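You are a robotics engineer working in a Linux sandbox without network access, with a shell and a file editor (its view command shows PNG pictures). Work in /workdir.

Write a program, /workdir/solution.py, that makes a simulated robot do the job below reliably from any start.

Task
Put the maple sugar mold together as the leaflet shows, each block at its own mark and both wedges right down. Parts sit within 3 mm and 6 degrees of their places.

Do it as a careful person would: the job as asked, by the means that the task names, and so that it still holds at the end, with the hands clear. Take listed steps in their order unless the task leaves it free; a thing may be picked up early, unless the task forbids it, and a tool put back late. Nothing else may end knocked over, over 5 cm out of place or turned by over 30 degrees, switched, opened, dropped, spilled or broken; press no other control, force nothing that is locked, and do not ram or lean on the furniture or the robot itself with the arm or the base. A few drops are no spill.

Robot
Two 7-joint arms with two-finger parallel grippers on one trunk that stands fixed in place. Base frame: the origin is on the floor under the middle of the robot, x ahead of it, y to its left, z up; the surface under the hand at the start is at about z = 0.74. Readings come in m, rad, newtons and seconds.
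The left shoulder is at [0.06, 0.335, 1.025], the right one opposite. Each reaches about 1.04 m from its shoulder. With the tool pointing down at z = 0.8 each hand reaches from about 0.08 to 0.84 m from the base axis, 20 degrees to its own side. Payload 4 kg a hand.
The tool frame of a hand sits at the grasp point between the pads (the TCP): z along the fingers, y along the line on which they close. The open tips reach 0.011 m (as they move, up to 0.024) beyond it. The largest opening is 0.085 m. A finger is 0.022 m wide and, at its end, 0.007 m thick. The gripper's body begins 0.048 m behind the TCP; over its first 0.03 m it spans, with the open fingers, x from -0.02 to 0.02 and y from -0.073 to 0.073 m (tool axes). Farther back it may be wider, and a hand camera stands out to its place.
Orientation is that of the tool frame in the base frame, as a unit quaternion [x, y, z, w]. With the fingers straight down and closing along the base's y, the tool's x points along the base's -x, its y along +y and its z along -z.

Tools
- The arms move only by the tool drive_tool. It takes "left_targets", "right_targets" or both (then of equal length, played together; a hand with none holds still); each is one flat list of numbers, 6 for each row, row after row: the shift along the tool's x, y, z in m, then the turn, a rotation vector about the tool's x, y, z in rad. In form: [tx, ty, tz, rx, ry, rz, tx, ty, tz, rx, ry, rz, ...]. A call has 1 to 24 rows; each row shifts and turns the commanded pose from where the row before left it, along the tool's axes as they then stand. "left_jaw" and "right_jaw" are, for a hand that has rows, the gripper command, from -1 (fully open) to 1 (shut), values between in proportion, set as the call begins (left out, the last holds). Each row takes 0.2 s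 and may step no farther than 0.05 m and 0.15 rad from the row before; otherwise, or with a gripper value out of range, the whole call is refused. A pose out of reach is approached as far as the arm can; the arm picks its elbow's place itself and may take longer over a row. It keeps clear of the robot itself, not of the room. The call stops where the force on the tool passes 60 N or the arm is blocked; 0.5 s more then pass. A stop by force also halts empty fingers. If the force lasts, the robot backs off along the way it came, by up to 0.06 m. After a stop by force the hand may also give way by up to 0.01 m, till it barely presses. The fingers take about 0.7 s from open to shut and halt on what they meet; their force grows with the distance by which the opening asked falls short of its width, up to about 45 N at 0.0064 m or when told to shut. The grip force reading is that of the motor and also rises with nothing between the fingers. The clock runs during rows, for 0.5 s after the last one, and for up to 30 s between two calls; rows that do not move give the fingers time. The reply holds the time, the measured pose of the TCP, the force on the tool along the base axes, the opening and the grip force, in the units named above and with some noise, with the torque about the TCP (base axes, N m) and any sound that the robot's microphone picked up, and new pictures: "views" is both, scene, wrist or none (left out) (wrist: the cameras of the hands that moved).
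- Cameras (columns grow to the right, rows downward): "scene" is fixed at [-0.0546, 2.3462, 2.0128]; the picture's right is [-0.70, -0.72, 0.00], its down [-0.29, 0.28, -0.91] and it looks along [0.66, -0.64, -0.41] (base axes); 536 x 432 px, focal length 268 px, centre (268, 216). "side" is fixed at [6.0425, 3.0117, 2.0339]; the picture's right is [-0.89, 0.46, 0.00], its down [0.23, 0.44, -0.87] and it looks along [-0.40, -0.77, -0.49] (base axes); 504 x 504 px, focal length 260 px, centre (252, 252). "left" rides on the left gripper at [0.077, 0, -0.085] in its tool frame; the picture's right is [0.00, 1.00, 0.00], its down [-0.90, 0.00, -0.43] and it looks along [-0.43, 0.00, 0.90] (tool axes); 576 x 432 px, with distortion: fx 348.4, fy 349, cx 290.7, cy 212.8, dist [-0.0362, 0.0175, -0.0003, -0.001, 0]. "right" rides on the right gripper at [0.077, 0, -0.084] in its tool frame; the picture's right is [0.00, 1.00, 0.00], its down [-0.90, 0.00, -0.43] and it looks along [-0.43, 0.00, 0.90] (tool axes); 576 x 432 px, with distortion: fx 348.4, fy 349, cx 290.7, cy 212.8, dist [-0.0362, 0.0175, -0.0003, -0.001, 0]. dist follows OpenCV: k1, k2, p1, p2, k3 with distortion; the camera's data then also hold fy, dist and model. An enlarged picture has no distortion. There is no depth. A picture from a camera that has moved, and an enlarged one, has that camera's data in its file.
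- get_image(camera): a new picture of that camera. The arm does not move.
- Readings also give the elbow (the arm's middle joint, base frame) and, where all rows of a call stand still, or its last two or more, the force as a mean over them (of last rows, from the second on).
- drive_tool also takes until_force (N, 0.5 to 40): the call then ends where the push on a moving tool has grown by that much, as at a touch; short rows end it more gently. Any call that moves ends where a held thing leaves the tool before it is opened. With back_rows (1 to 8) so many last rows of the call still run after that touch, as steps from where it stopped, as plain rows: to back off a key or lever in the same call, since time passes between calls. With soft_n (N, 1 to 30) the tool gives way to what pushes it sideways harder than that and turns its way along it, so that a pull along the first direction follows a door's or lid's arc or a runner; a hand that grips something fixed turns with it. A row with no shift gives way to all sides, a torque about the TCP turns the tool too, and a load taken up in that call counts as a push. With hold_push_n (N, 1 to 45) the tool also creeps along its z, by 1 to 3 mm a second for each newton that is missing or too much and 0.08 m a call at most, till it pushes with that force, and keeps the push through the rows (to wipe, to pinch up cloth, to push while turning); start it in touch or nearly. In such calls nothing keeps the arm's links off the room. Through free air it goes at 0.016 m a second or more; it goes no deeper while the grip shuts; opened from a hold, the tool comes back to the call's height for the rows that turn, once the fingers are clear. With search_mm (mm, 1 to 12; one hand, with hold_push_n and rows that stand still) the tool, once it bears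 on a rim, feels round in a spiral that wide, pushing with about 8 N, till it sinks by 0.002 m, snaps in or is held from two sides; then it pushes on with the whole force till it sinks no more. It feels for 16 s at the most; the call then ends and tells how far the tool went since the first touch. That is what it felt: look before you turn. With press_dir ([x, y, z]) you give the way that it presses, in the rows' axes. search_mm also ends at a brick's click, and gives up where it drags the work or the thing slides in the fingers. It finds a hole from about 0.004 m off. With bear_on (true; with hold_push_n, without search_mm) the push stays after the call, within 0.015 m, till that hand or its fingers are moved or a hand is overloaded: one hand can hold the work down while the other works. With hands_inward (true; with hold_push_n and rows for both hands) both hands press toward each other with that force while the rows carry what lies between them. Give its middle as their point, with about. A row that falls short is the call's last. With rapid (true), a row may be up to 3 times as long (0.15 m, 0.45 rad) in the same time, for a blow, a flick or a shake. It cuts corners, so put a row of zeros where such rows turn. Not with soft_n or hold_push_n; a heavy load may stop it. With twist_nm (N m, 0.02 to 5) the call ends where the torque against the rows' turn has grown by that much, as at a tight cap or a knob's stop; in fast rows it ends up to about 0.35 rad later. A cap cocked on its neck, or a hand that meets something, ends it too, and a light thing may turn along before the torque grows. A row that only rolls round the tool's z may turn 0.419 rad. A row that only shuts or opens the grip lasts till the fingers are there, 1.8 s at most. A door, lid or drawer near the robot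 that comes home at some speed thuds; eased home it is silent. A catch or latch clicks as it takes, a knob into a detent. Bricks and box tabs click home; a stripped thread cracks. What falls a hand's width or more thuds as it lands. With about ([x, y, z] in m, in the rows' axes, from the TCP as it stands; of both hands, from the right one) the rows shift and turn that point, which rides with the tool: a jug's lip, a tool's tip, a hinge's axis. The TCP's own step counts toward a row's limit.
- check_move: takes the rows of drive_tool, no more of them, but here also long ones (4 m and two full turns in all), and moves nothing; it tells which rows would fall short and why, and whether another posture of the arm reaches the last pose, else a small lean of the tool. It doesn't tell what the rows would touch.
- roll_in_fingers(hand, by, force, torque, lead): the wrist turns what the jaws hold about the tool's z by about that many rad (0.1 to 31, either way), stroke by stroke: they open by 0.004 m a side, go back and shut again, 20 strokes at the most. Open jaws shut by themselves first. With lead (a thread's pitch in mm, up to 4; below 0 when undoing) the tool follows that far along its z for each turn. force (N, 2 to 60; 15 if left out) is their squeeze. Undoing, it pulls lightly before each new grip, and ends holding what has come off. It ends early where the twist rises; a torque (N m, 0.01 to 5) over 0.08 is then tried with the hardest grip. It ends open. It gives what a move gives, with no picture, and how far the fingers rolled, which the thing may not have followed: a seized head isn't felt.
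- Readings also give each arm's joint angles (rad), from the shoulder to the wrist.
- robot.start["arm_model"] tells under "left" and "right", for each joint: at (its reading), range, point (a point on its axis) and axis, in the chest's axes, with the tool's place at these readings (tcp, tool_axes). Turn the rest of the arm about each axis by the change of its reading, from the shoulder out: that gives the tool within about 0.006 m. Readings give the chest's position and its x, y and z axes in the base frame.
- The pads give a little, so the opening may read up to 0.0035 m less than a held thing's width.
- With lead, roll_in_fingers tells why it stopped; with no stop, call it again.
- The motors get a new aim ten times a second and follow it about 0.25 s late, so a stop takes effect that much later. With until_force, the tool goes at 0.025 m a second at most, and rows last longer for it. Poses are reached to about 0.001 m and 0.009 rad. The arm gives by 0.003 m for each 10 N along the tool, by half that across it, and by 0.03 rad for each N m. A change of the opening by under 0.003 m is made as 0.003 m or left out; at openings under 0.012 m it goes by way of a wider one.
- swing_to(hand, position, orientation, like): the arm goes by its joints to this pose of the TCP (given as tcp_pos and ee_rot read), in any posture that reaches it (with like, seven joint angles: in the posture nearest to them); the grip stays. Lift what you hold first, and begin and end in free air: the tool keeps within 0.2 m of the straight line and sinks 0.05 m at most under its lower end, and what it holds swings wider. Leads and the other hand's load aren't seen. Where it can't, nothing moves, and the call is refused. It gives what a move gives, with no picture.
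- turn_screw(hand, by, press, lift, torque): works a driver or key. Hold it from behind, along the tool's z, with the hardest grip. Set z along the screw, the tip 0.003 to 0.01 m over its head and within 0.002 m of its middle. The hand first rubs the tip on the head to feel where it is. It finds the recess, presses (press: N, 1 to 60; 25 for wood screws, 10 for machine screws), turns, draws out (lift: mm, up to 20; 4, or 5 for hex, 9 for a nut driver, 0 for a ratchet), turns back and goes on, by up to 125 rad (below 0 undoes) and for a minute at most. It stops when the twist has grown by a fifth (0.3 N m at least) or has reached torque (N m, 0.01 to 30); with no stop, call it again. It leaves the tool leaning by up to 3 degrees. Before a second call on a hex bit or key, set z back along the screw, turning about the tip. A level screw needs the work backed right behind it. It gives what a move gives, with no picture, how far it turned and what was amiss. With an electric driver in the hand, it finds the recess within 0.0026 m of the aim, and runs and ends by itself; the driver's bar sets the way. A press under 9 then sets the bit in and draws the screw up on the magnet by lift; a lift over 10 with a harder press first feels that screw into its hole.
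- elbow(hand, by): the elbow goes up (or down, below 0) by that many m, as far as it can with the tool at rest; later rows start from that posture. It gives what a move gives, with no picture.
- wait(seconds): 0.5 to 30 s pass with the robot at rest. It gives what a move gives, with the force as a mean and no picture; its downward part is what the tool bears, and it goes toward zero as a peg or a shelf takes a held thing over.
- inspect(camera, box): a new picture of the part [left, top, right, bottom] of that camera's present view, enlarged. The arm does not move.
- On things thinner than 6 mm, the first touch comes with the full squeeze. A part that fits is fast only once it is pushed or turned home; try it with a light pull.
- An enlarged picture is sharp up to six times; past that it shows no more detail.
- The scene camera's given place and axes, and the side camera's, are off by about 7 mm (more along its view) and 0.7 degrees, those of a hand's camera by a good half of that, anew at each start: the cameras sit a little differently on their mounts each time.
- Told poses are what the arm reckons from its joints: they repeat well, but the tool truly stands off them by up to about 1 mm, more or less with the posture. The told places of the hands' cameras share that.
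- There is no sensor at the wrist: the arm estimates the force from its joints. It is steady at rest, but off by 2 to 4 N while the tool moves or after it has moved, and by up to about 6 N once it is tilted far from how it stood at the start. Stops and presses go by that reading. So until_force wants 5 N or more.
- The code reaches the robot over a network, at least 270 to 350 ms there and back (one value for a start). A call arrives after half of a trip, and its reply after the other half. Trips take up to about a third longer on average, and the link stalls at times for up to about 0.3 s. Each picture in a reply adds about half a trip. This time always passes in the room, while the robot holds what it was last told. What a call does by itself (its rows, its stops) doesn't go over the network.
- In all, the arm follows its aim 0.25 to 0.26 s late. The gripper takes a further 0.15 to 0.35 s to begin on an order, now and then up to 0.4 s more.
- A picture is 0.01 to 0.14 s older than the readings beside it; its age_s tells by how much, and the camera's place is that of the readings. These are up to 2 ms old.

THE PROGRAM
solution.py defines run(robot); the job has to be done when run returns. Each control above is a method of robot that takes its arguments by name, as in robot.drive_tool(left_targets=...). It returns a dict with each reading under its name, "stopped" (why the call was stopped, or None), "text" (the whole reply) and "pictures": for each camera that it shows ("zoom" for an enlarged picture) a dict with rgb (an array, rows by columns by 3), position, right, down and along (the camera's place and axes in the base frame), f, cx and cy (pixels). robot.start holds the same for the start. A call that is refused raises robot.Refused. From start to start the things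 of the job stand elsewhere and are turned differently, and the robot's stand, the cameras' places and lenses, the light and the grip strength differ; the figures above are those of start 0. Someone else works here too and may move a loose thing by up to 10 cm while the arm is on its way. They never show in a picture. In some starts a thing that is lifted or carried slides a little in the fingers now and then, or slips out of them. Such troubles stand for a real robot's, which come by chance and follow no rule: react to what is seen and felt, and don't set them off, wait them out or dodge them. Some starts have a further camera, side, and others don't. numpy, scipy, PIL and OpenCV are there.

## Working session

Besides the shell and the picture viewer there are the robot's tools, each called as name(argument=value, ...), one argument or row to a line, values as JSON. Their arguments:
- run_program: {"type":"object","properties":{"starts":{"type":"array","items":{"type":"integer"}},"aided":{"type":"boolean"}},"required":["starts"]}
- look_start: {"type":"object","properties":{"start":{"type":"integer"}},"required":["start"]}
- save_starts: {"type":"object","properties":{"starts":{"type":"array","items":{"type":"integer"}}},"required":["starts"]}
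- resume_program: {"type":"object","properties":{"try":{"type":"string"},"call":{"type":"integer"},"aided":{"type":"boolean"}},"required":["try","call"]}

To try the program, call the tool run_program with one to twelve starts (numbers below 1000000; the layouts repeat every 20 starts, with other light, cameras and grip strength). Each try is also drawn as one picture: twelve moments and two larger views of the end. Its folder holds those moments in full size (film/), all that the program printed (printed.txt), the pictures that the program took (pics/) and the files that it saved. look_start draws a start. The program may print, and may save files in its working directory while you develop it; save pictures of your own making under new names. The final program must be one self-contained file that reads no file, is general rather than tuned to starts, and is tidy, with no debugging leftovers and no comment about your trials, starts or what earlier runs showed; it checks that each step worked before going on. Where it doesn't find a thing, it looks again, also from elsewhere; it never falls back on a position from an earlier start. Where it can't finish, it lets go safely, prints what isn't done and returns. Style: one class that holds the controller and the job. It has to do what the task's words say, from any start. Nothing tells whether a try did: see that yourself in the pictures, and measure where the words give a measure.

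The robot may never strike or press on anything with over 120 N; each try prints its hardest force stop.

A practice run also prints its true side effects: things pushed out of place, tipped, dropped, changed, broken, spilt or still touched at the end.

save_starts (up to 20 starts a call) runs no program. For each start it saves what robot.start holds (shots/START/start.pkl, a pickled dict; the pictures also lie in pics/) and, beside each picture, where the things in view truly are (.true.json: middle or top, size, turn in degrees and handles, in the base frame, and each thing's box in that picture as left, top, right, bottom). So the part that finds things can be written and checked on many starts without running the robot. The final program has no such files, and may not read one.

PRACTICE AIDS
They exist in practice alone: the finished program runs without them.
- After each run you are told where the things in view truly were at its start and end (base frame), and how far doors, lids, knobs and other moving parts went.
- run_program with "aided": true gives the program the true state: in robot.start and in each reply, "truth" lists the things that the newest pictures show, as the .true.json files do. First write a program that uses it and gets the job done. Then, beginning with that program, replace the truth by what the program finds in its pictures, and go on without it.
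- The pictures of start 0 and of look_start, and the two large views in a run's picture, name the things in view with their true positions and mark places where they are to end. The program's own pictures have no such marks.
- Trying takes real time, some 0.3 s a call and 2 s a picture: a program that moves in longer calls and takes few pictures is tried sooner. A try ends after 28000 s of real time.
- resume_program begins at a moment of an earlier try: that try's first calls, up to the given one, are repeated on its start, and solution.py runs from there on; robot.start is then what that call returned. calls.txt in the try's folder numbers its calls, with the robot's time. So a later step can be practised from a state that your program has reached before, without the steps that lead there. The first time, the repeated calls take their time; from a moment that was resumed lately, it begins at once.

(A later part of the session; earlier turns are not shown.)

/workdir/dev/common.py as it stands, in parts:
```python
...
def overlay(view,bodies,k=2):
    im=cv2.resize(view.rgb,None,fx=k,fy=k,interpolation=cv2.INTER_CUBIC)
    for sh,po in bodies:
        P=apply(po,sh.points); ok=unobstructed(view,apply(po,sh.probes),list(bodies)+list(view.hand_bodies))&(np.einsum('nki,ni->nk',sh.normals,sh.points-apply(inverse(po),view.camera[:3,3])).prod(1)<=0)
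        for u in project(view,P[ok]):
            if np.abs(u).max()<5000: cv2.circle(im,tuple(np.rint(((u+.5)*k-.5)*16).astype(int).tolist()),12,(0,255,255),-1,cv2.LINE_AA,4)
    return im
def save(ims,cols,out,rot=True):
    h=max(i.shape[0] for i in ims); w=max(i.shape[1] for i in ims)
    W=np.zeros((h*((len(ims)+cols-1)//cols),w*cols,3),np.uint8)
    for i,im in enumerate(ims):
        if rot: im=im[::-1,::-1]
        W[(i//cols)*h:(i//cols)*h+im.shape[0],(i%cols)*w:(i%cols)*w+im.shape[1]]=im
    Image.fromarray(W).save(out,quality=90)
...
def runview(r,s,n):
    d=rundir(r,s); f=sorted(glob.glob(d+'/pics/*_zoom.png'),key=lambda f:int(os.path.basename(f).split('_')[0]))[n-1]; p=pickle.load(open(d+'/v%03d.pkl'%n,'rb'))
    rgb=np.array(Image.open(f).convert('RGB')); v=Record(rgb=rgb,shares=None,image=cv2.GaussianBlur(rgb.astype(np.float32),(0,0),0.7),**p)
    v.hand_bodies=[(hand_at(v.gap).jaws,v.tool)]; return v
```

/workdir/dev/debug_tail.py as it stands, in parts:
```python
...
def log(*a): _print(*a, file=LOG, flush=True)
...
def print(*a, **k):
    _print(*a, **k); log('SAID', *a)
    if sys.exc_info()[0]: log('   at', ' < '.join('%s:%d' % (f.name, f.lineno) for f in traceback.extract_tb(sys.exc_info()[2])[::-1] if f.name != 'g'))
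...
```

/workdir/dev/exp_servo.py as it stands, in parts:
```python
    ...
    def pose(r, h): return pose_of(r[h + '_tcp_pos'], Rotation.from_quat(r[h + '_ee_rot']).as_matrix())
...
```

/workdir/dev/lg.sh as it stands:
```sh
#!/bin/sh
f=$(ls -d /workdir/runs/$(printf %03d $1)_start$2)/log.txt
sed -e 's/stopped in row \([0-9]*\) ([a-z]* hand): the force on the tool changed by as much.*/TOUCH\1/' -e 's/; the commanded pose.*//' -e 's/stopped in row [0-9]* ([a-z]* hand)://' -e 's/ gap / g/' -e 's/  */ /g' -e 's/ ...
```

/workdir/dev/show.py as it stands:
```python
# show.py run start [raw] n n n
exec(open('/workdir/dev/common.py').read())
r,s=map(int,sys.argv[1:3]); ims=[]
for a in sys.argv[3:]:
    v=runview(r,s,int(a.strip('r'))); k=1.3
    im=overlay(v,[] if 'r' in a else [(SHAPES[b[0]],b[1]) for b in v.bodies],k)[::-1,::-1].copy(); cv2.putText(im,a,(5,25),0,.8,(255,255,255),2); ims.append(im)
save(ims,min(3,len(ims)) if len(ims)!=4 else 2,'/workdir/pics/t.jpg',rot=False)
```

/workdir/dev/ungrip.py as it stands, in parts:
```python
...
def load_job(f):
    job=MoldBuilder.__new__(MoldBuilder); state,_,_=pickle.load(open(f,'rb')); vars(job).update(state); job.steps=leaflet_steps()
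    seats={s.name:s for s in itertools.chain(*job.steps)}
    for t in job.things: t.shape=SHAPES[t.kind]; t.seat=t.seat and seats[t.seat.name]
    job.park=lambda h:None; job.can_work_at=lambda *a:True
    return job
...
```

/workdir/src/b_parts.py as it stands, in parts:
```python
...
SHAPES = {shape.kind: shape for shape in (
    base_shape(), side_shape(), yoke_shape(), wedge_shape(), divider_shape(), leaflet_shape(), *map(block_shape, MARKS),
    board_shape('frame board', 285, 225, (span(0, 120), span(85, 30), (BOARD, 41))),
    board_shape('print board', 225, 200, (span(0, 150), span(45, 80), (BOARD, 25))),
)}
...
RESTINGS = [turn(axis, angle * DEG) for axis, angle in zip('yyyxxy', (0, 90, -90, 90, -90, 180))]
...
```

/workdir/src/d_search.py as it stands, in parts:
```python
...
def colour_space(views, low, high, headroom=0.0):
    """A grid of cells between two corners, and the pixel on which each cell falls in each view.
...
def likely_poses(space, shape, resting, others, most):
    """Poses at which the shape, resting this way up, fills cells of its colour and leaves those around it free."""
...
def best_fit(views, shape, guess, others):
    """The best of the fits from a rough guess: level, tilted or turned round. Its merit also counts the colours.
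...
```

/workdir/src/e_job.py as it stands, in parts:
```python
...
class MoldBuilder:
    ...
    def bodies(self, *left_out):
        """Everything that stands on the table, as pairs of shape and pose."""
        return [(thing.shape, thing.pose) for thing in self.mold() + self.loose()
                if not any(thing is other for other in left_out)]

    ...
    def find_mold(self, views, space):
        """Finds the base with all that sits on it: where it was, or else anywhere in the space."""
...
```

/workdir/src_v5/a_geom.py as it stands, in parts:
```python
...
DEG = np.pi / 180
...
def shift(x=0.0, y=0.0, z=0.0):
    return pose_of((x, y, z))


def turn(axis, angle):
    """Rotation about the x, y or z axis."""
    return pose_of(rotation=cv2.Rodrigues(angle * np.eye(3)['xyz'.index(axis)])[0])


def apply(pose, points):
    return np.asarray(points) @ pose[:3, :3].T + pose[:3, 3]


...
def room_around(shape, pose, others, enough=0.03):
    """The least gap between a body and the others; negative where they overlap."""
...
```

View /workdir/pics/t.jpg

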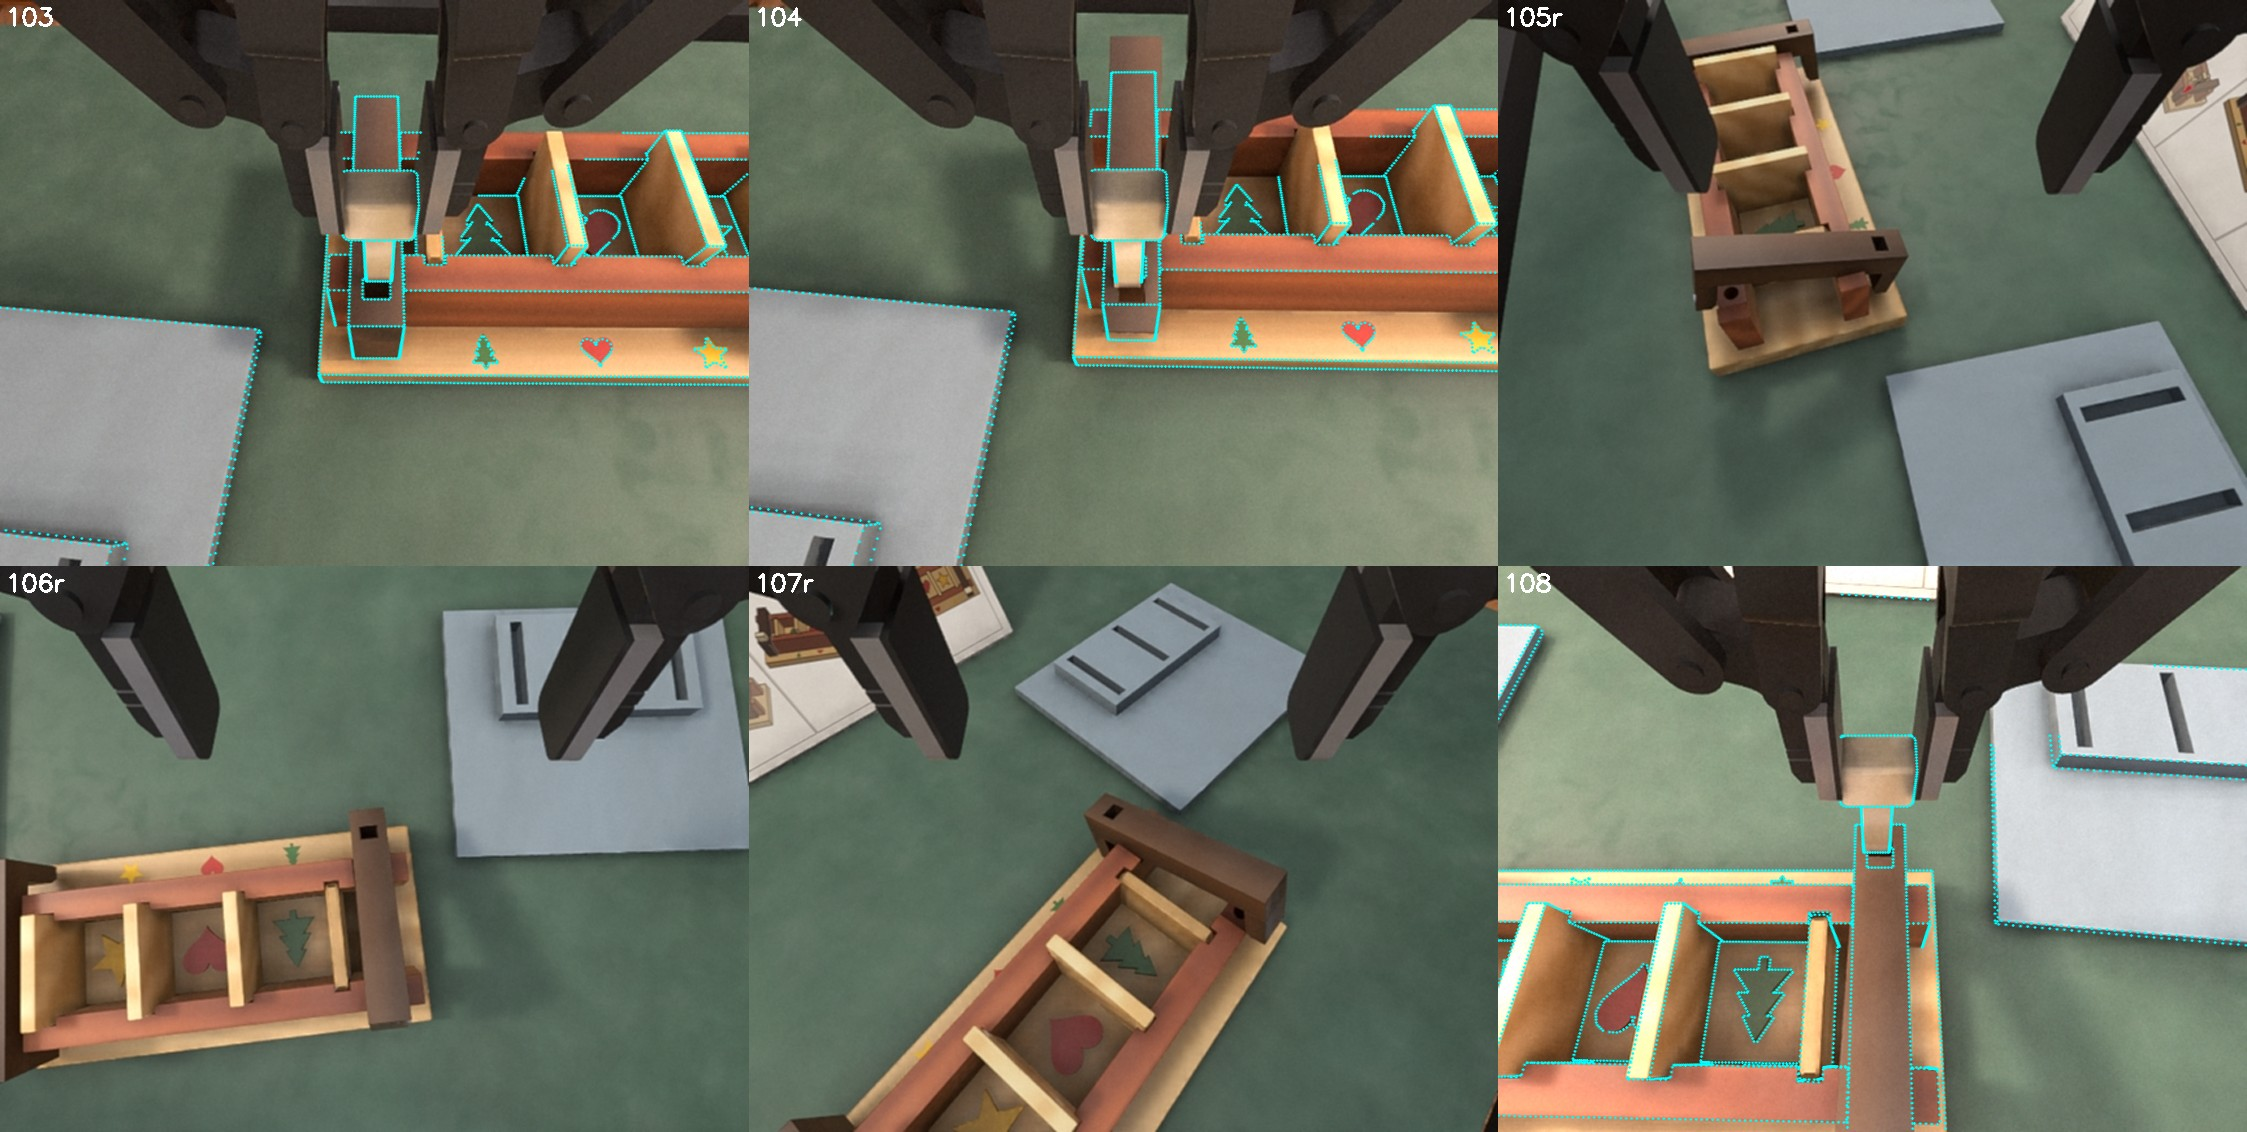

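```bash
cd /workdir && python - <<'E'
import re,glob
rows=[]
for f in sorted(glob.glob('runs/02[1-7]_*/log.txt')):
    L=open(f).read().split('\n')
    for i,l in enumerate(L):
        if 'uf8' in l and re.search(r' [lr] 24 ',l):
            g=lambda l:(list(map(float,re.search(r'err \[([^\]]*)\]',l).group(1).split())),list(map(float,re.search(r'F \[([^\]]*)\]',l).group(1).split())),'stopped' in l)
            a=g(l); b=g(L[i+1]) if 'uf8' in L[i+1] else None
            off=[m for m in L[i-4:i] if 'offset' in m]
            rows.append((f[5:17],a[0][2],a[1][2],a[2],b and b[0][2],b and b[2],off and re.sub(' +',' ',off[-1])))
print(len(rows))
for r in rows:
    if r[3] or r[5] or r[2]>3 or r[1]>3: print(r)
import numpy as np; print(np.percentile([r[1] for r in rows],[5,50,95]),np.percentile([r[2] for r in rows],[5,50,95]))
E
dev/lg.sh 27 114 | grep -v -E "CHECK |drive|offset" | awk '/SEATED tree-end yoke/{f=1} f' | cut -c1-150 | head -100
```

```text
53
('021_start28/', 1.26, 3.8, False, 17.37, True, ' offset [ 0.04 1.01 46.41] [ 0.12 1.48 46.52]')
('021_start28/', 1.56, 3.1, False, 17.67, True, ' offset [-0.06 0.68 45.7 ] [ 0.07 1.26 45.84]')
('021_start28/', 1.4, 3.7, False, 17.61, True, ' offset [-0.02 0.4 45.47] [ 0.16 0.48 45.54]')
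('021_start28/', 1.45, 3.0, False, 17.66, True, ' offset [ 0.5 -0.35 45.43] [ 0.64 1.92 46.02]')
('021_start28/', 0.63, 0.3, False, 16.53, True, ' offset [-0.76 0.51 45.22] [-0.48 2.27 45.7 ]')
('021_start28/', 0.29, 0.3, False, 15.0, True, ' offset [-0.35 -0.33 45.05] [-0.11 1.76 45.65]')
('021_start28/', 1.66, 3.3, False, 15.27, True, ' offset [-0.88 0.08 46.32] [-0.28 1.15 46.77]')
('021_start28/', 0.54, 0.3, False, 15.65, True, ' offset [ 0.15 -0.32 44.82] [ 0.54 0.07 45.04]')
('021_start28/', -0.57, 0.5, False, 13.64, True, ' offset [-0.1 1. 44.69] [ 0.56 1.13 44.93]')
('021_start42/', 1.32, 3.6, False, -0.17, False, ' offset [-0.6 -0.55 45.64] [ 0.67 1.2 46.42]')
('025_start103', 1.29, 1.4, False, 14.0, True, ' offset [-0.11 -0.14 45.6 ] [ 0.35 0.1 45.78]')
('027_start108', 1.32, 3.1, False, 1.13, False, ' offset [ 0.17 0.26 46.61] [ 0.6 0.64 46.84]')
('027_start115', 1.79, 3.0, False, 16.6, True, ' offset [ 0.07 -0.29 45.49] [ 0.51 0.37 45.71]')
('027_start118', 3.39, 5.7, False, 16.3, True, ' offset [ 0.55 0.46 46.38] [ 1. 0.85 46.59]')
[-0.564  0.46   1.6  ] [-1.74  0.5   3.64]
SEATED tree-end yoke
CHECKPOINT 647
CHOOSE none of 0 0.0s
PASS 0.3s yoke left [] cost 1.23 tip [7.5 -12. 35. ] dir [1. 0. 0.] w 18 [40.] lean [0.] 
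 -> yoke right ['star-end yoke'] cost 2.39 tip [0. 54. 34.5] dir [0. -0. -1.] w 22 [32.] lean [0.] 
 at [0.6 0.25 0.82] [array([-0.29, -0.72, -0.64]), array([0.41, 0.51, -0.76])]
CHOOSE yoke left [] cost 1.23 tip [7.5 -12. 35. ] dir [1. 0. 0.] w 18 [40.] lean [0.] of 1 0.0s
 pic 129 left
 see yoke 0.90 352 n5 [-0.85 -0.01 -1.27 -0.05 -0.01 -0.03]
 pic 130 left
 see yoke 0.92 344 n1 [0.38 0.28 0.4 -0.01 0.08 0.04]
 pic 131 left
 see yoke 0.91 225 n1 [-0.95 -0.51 0.29 -0.17 0.09 0.01]
CHECKPOINT 668
CHOOSE none of 0 0.0s
PASS 0.1s yoke left [] cost 0.00 tip [8.02 -11.4 33.93] dir [1. -0. -0.] w 18 [] lean [] 
 -> yoke right ['star-end yoke'] cost 3.22 tip [0. 43.56 35.31] dir [0. -0.26 -0.97] w 22 [28.] lean [15.] 
 at [0.43 -0.1 0.83] [array([0.08, -0.62, -0.78]), array([-0.09, 0.78, -0.62])]
HAND_OVER
 pic 132 left
 see yoke 0.92 225 n1 [0.05 0.14 0.1 0.15 0.12 -0.06]
 pic 133 right
 see yoke 0.93 215 n5 [0.09 0.89 -1.45 31.16 140.93 -107.22]
 pic 134 right
 see yoke 0.93 191 n1 [-0.54 -0.82 0.57 -0.02 0. -0.03]
 pic 135 right
 see yoke 0.90 186 n1 [-0.31 0.05 0.17 -0.15 -0.16 -0.34]
CHECKPOINT 692
CHOOSE yoke right ['star-end yoke'] cost 4.28 tip [-0.17 -44.01 34.36] dir [-0. 0.27 -0.96] w 22 [32.] lean [15.] of 1 0.0s
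DROP yoke [0.42 0.05 0.83] 11 15
SAID Setback: the yoke slipped out of the right hand.
CHECKPOINT 697
RECOVER
 pic 136 left
 pic 137 left
 pic 138 left
 check tree block None 0.93 105 [-0.8 0.2 -0.8] [-0.3 0.6 -0.6]
 check star block False 0.36 437 [-47.5 -53. 0.2] [54.8 49.3 0.4]
STOCK 17s missing {'yoke': 1} lost False table 0.7395
SURVEY
 pic 139 right
 pic 140 right
 pic 141 right
 pic 142 right
 pic 143 right
 pic 144 left
 pic 145 left
 pic 146 left
 pic 147 left
 pic 148 left
 check star block False 0.39 480 [-47.4 -52.8 -0.6] [54.9 49.4 -0.3]
STOCK 25s missing {'yoke': 1} lost False table 0.7395
 pic 149 right
 pic 150 right
 pic 151 right
 pic 152 right
 pic 153 right
 pic 154 right
 pic 155 left
 pic 156 left
 pic 157 left
 pic 158 left
 pic 159 left
 pic 160 left
 check star block False 0.40 479 [-48.1 -53.6 -2.2] [54.2 48.7 -1.9]
STOCK 21s missing {'yoke': 1} lost False table 0.7395
CHECKPOINT 814
SAID Setback: no part for the star-end yoke is to be seen.
 at fetch:1558 < advance:1800 < build:1816
CHECKPOINT 814
RECOVER
 pic 161 left
 pic 162 left
 pic 163 left
 check ed-edge side None 0.64 38 [0.2 -0.3 -0.1] [0.3 0.6 0.1]
 check in-edge side None 0.00 1 [0. 0. 0.] [0. 0. 0.]
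 check ter the star None 0.00 0 [0. 0. 0.] [0. 0. 0.]
 check er the heart None 0.00 0 [0. 0. 0.] [0. 0. 0.]
 check ter the tree None 0.00 0 [0. 0. 0.] [0. 0. 0.]
 check tree block None 0.00 0 [0. 0. 0.] [0. 0. 0.]
 check heart block None 0.00 0 [0. 0. 0.] [0. 0. 0.]
 check star block None 0.00 0 [0. 0. 0.] [0. 0. 0.]
 check ree-end yoke None 0.00 0 [0. 0. 0.] [0. 0. 0.]
STOCK 9s missing {} lost False table 0.7395
 + yoke [449.54 565.11 829.28] [-2. -3. 127.] 
CHECKPOINT 828
CHOOSE none of 0 0.0s
PASS 0.3s yoke left [] cost 1.70 tip [0. 49.97 40.79] dir [0. -0.87 0.5 ] w 22 [44.] lean [8.] 
 -> yoke right ['star-end yoke'] cost 2.67 tip [0. -42. 34.5] dir [0. -0. -1.] w 22 [32.] lean [0.] 
 at [0.55 -0.09 0.83] [array([-0.14, -0.9 , -0.42]), array([0.1 , 0.81, -0.57])]
CHOOSE yoke left [] cost 1.70 tip [0. 49.97 40.79] dir [0. -0.87 0.5 ] w 22 [44.] lean [8.] of 1 0.0s
 pic 164 left
SAID Setback: the yoke is not where it was.
 at see_thing:1307 < hover_over:1512 < grasp:1534 < fetch:1573 < advance:1800 < build:1816
CHECKPOINT 838
RECOVER
 pic 165 left
 pic 166 left
 pic 167 left
 check ed-edge side None 0.00 0 [0. 0. 0.] [0. 0. 0.]
```

```bash
cd /workdir && python dev/show.py 27 114 136r 137r 138r 140r 146r 164
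```

```text
(no output)
```

View /workdir/pics/t.jpg

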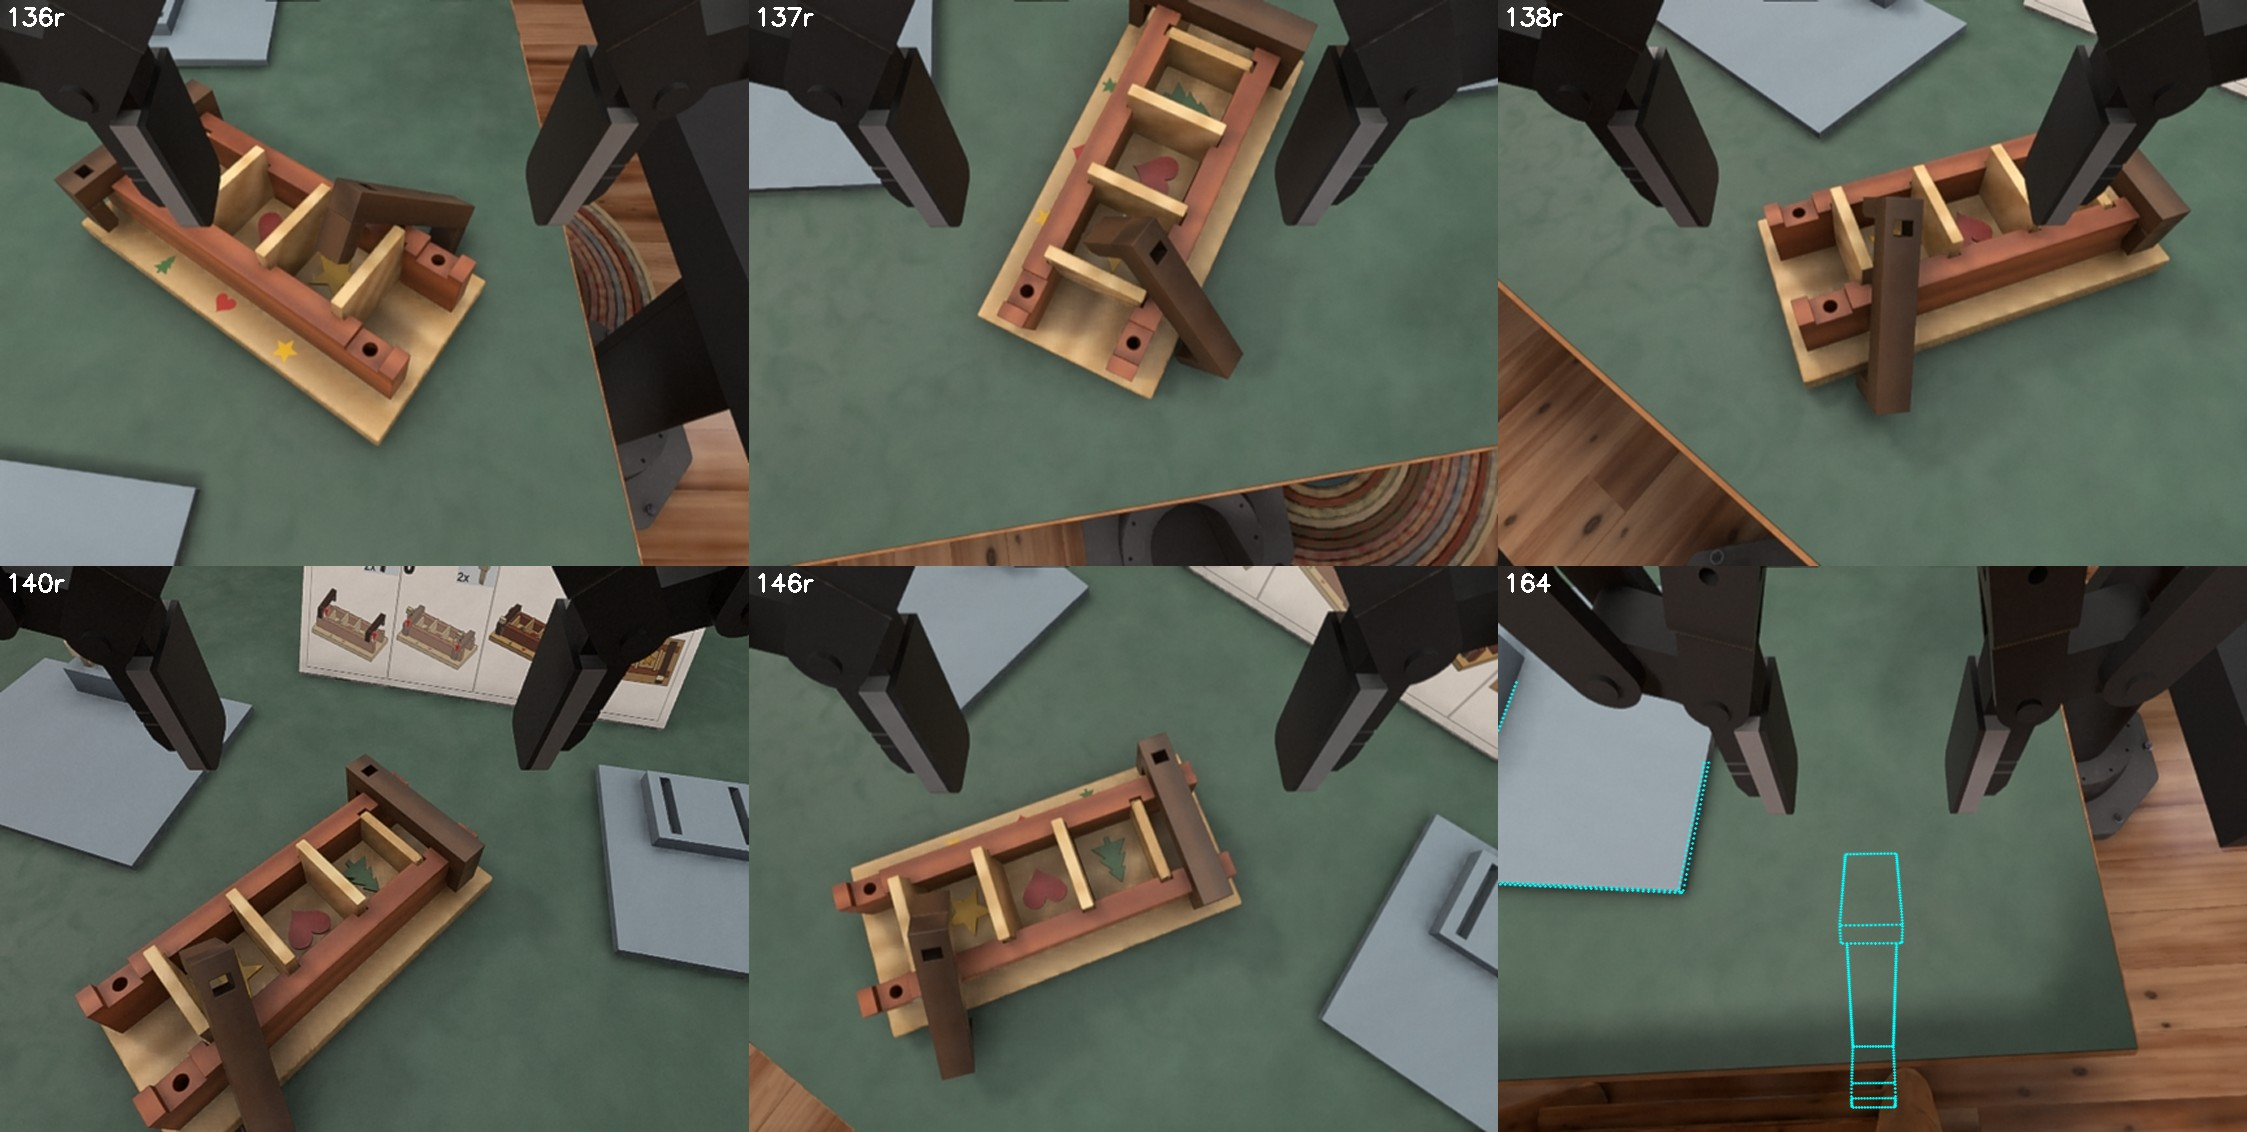

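```bash
cd /workdir && python - <<'E'
import re,glob
out=[]
for f in sorted(glob.glob('runs/02[1-7]_*/log.txt')):
    if 'start28' in f: continue
    L=open(f).read().split('\n')
    for i,l in enumerate(L):
        if 'uf8' in l and 'uf8' not in L[i+1]:
            off=[m for m in L[i:i+6] if 'offset' in m]
            if off:
                a=re.findall(r'\[([^\]]*)\]',off[0]); out.append(round((float(a[0].split()[2])+float(a[1].split()[2]))/2,1))
print(sorted(out))
E
cat > dev/f114.py <<'E'
exec(open('/workdir/dev/ungrip.py').read().split("if __name__")[0])
import time
job=load_job('/workdir/runs/027_start114/state697.pkl')
V=[runview(27,114,n) for n in (136,137,138)]
p=job.trouble_spot; sp=colour_space(V,(p[0]-.22,p[1]-.22,job.table+.002),(p[0]+.22,p[1]+.22,job.table+.14),.07)
job.find_mold(V,sp); sh=SHAPES['yoke']; O=job.bodies()
leaning = [(r,a,g,turn(a, g * DEG) @ RESTINGS[r]) for r in range(6) for a in 'xy' for g in (-24, 24)]
for r,a,g,R in [(r,'',0,RESTINGS[r]) for r in range(6)]+leaning:
    for q in likely_poses(sp,sh,R,O,2):
        f=best_fit(V,sh,q,O)
        if r==0 or f.merit>.4: print(r,a,g,apply(q,sh.middle)*1e3,'%.2f %.2f'%(f.merit,f.support),apply(f.pose,sh.middle)*1e3,Rotation.from_matrix(f.pose[:3,:3]).as_euler('ZYX',True).round(0),'%.1f'%(room_around(sh,f.pose,O)*1e3))
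E
python dev/f114.py
```

```text
[20.0, 20.6, 20.6, 20.7, 20.9, 20.9, 21.2, 21.2, 21.4, 21.4, 21.4, 21.5, 21.6, 21.6, 21.7, 21.7, 21.7, 21.7, 21.7, 21.8, 21.9, 22.0, 22.1, 22.2, 22.2, 22.2, 22.4, 22.4, 22.4, 22.5, 22.6, 22.6, 22.7, 22.9, 23.2, 23.3, 23.3, 23.3, 23.4, 35.7, 39.7]
0  0 [441.34  43.21 772.72] 0.29 0.32 [433.86  50.59 772.17] [130.   1.  -3.] -8.0
0  0 [440.21  42.79 791.37] 0.21 0.25 [432.12  51.34 789.8 ] [-48.  -1.  -4.] -8.9
0 x -24 [436.6   40.81 792.21] 0.26 0.31 [434.86  60.5  791.95] [132.   0. -24.] -8.2
0 x -24 [448.76  48.18 809.3 ] 0.24 0.29 [442.97  56.65 809.23] [ 99.  -0. -24.] -6.3
0 x 24 [434.78  38.34 796.03] 0.26 0.32 [434.55  57.05 795.93] [-64.  -9.  26.] -8.5
0 x 24 [448.23  45.33 805.24] 0.25 0.28 [447.89  44.84 800.72] [-71.   7.  27.] -5.8
0 y -24 [445.46  44.51 770.7 ] 0.22 0.29 [437.49  64.33 763.82] [116. -24.  -0.] -8.9
0 y -24 [442.28  39.67 785.4 ] 0.24 0.28 [431.07  51.86 781.42] [-50. -24.  -0.] -7.9
0 y 24 [440.65  50.67 796.36] 0.19 0.29 [446.19  78.83 799.16] [-57.  17.   1.] -8.9
0 y 24 [443.67  38.19 770.81] 0.25 0.27 [444.13  29.06 772.92] [107.  18.  -4.] -7.8
```

```bash
cd /workdir && cat > dev/f114b.py <<'E'
exec(open('/workdir/dev/f114.py').read().split("leaning =")[0])
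R=[]
for yaw in (135,-45):
  for ax in (-45,-35,-25,25,35,45):
    for ay in (-20,0,20):
        q=shift(.431,.045,.798)@turn('z',yaw*DEG)@turn('y',ay*DEG)@turn('x',ax*DEG)@shift(*-sh.middle)
        f=best_fit(V,sh,q,O); R.append((f.merit,f))
for m,f in sorted(R,key=lambda r:-r[0])[:4]: print('%.2f %.2f'%(f.merit,f.support),f.count,apply(f.pose,sh.middle)*1e3,Rotation.from_matrix(f.pose[:3,:3]).as_euler('ZYX',True).round(0),'%.1f'%(room_around(sh,f.pose,O)*1e3))
f=max(R,key=lambda r:r[0])[1]
save([overlay(v,[(sh,f.pose)],1.3) for v in V]+[cv2.resize(np.uint8(255*np.dstack([v.shares['side'],v.shares['yoke'],v.shares['wood']])),None,fx=1.3,fy=1.3) for v in V],3,'/workdir/pics/t.jpg')
E
python dev/f114b.py
```

```text
0.80 0.82 1294 [431.1   45.07 797.71] [135. -14. -40.] -0.8
0.80 0.82 1294 [431.1   45.07 797.71] [135. -14. -40.] -0.8
0.80 0.82 1294 [431.1   45.07 797.71] [135. -14. -40.] -0.8
0.80 0.82 1294 [431.1   45.07 797.71] [135. -14. -40.] -0.8
```

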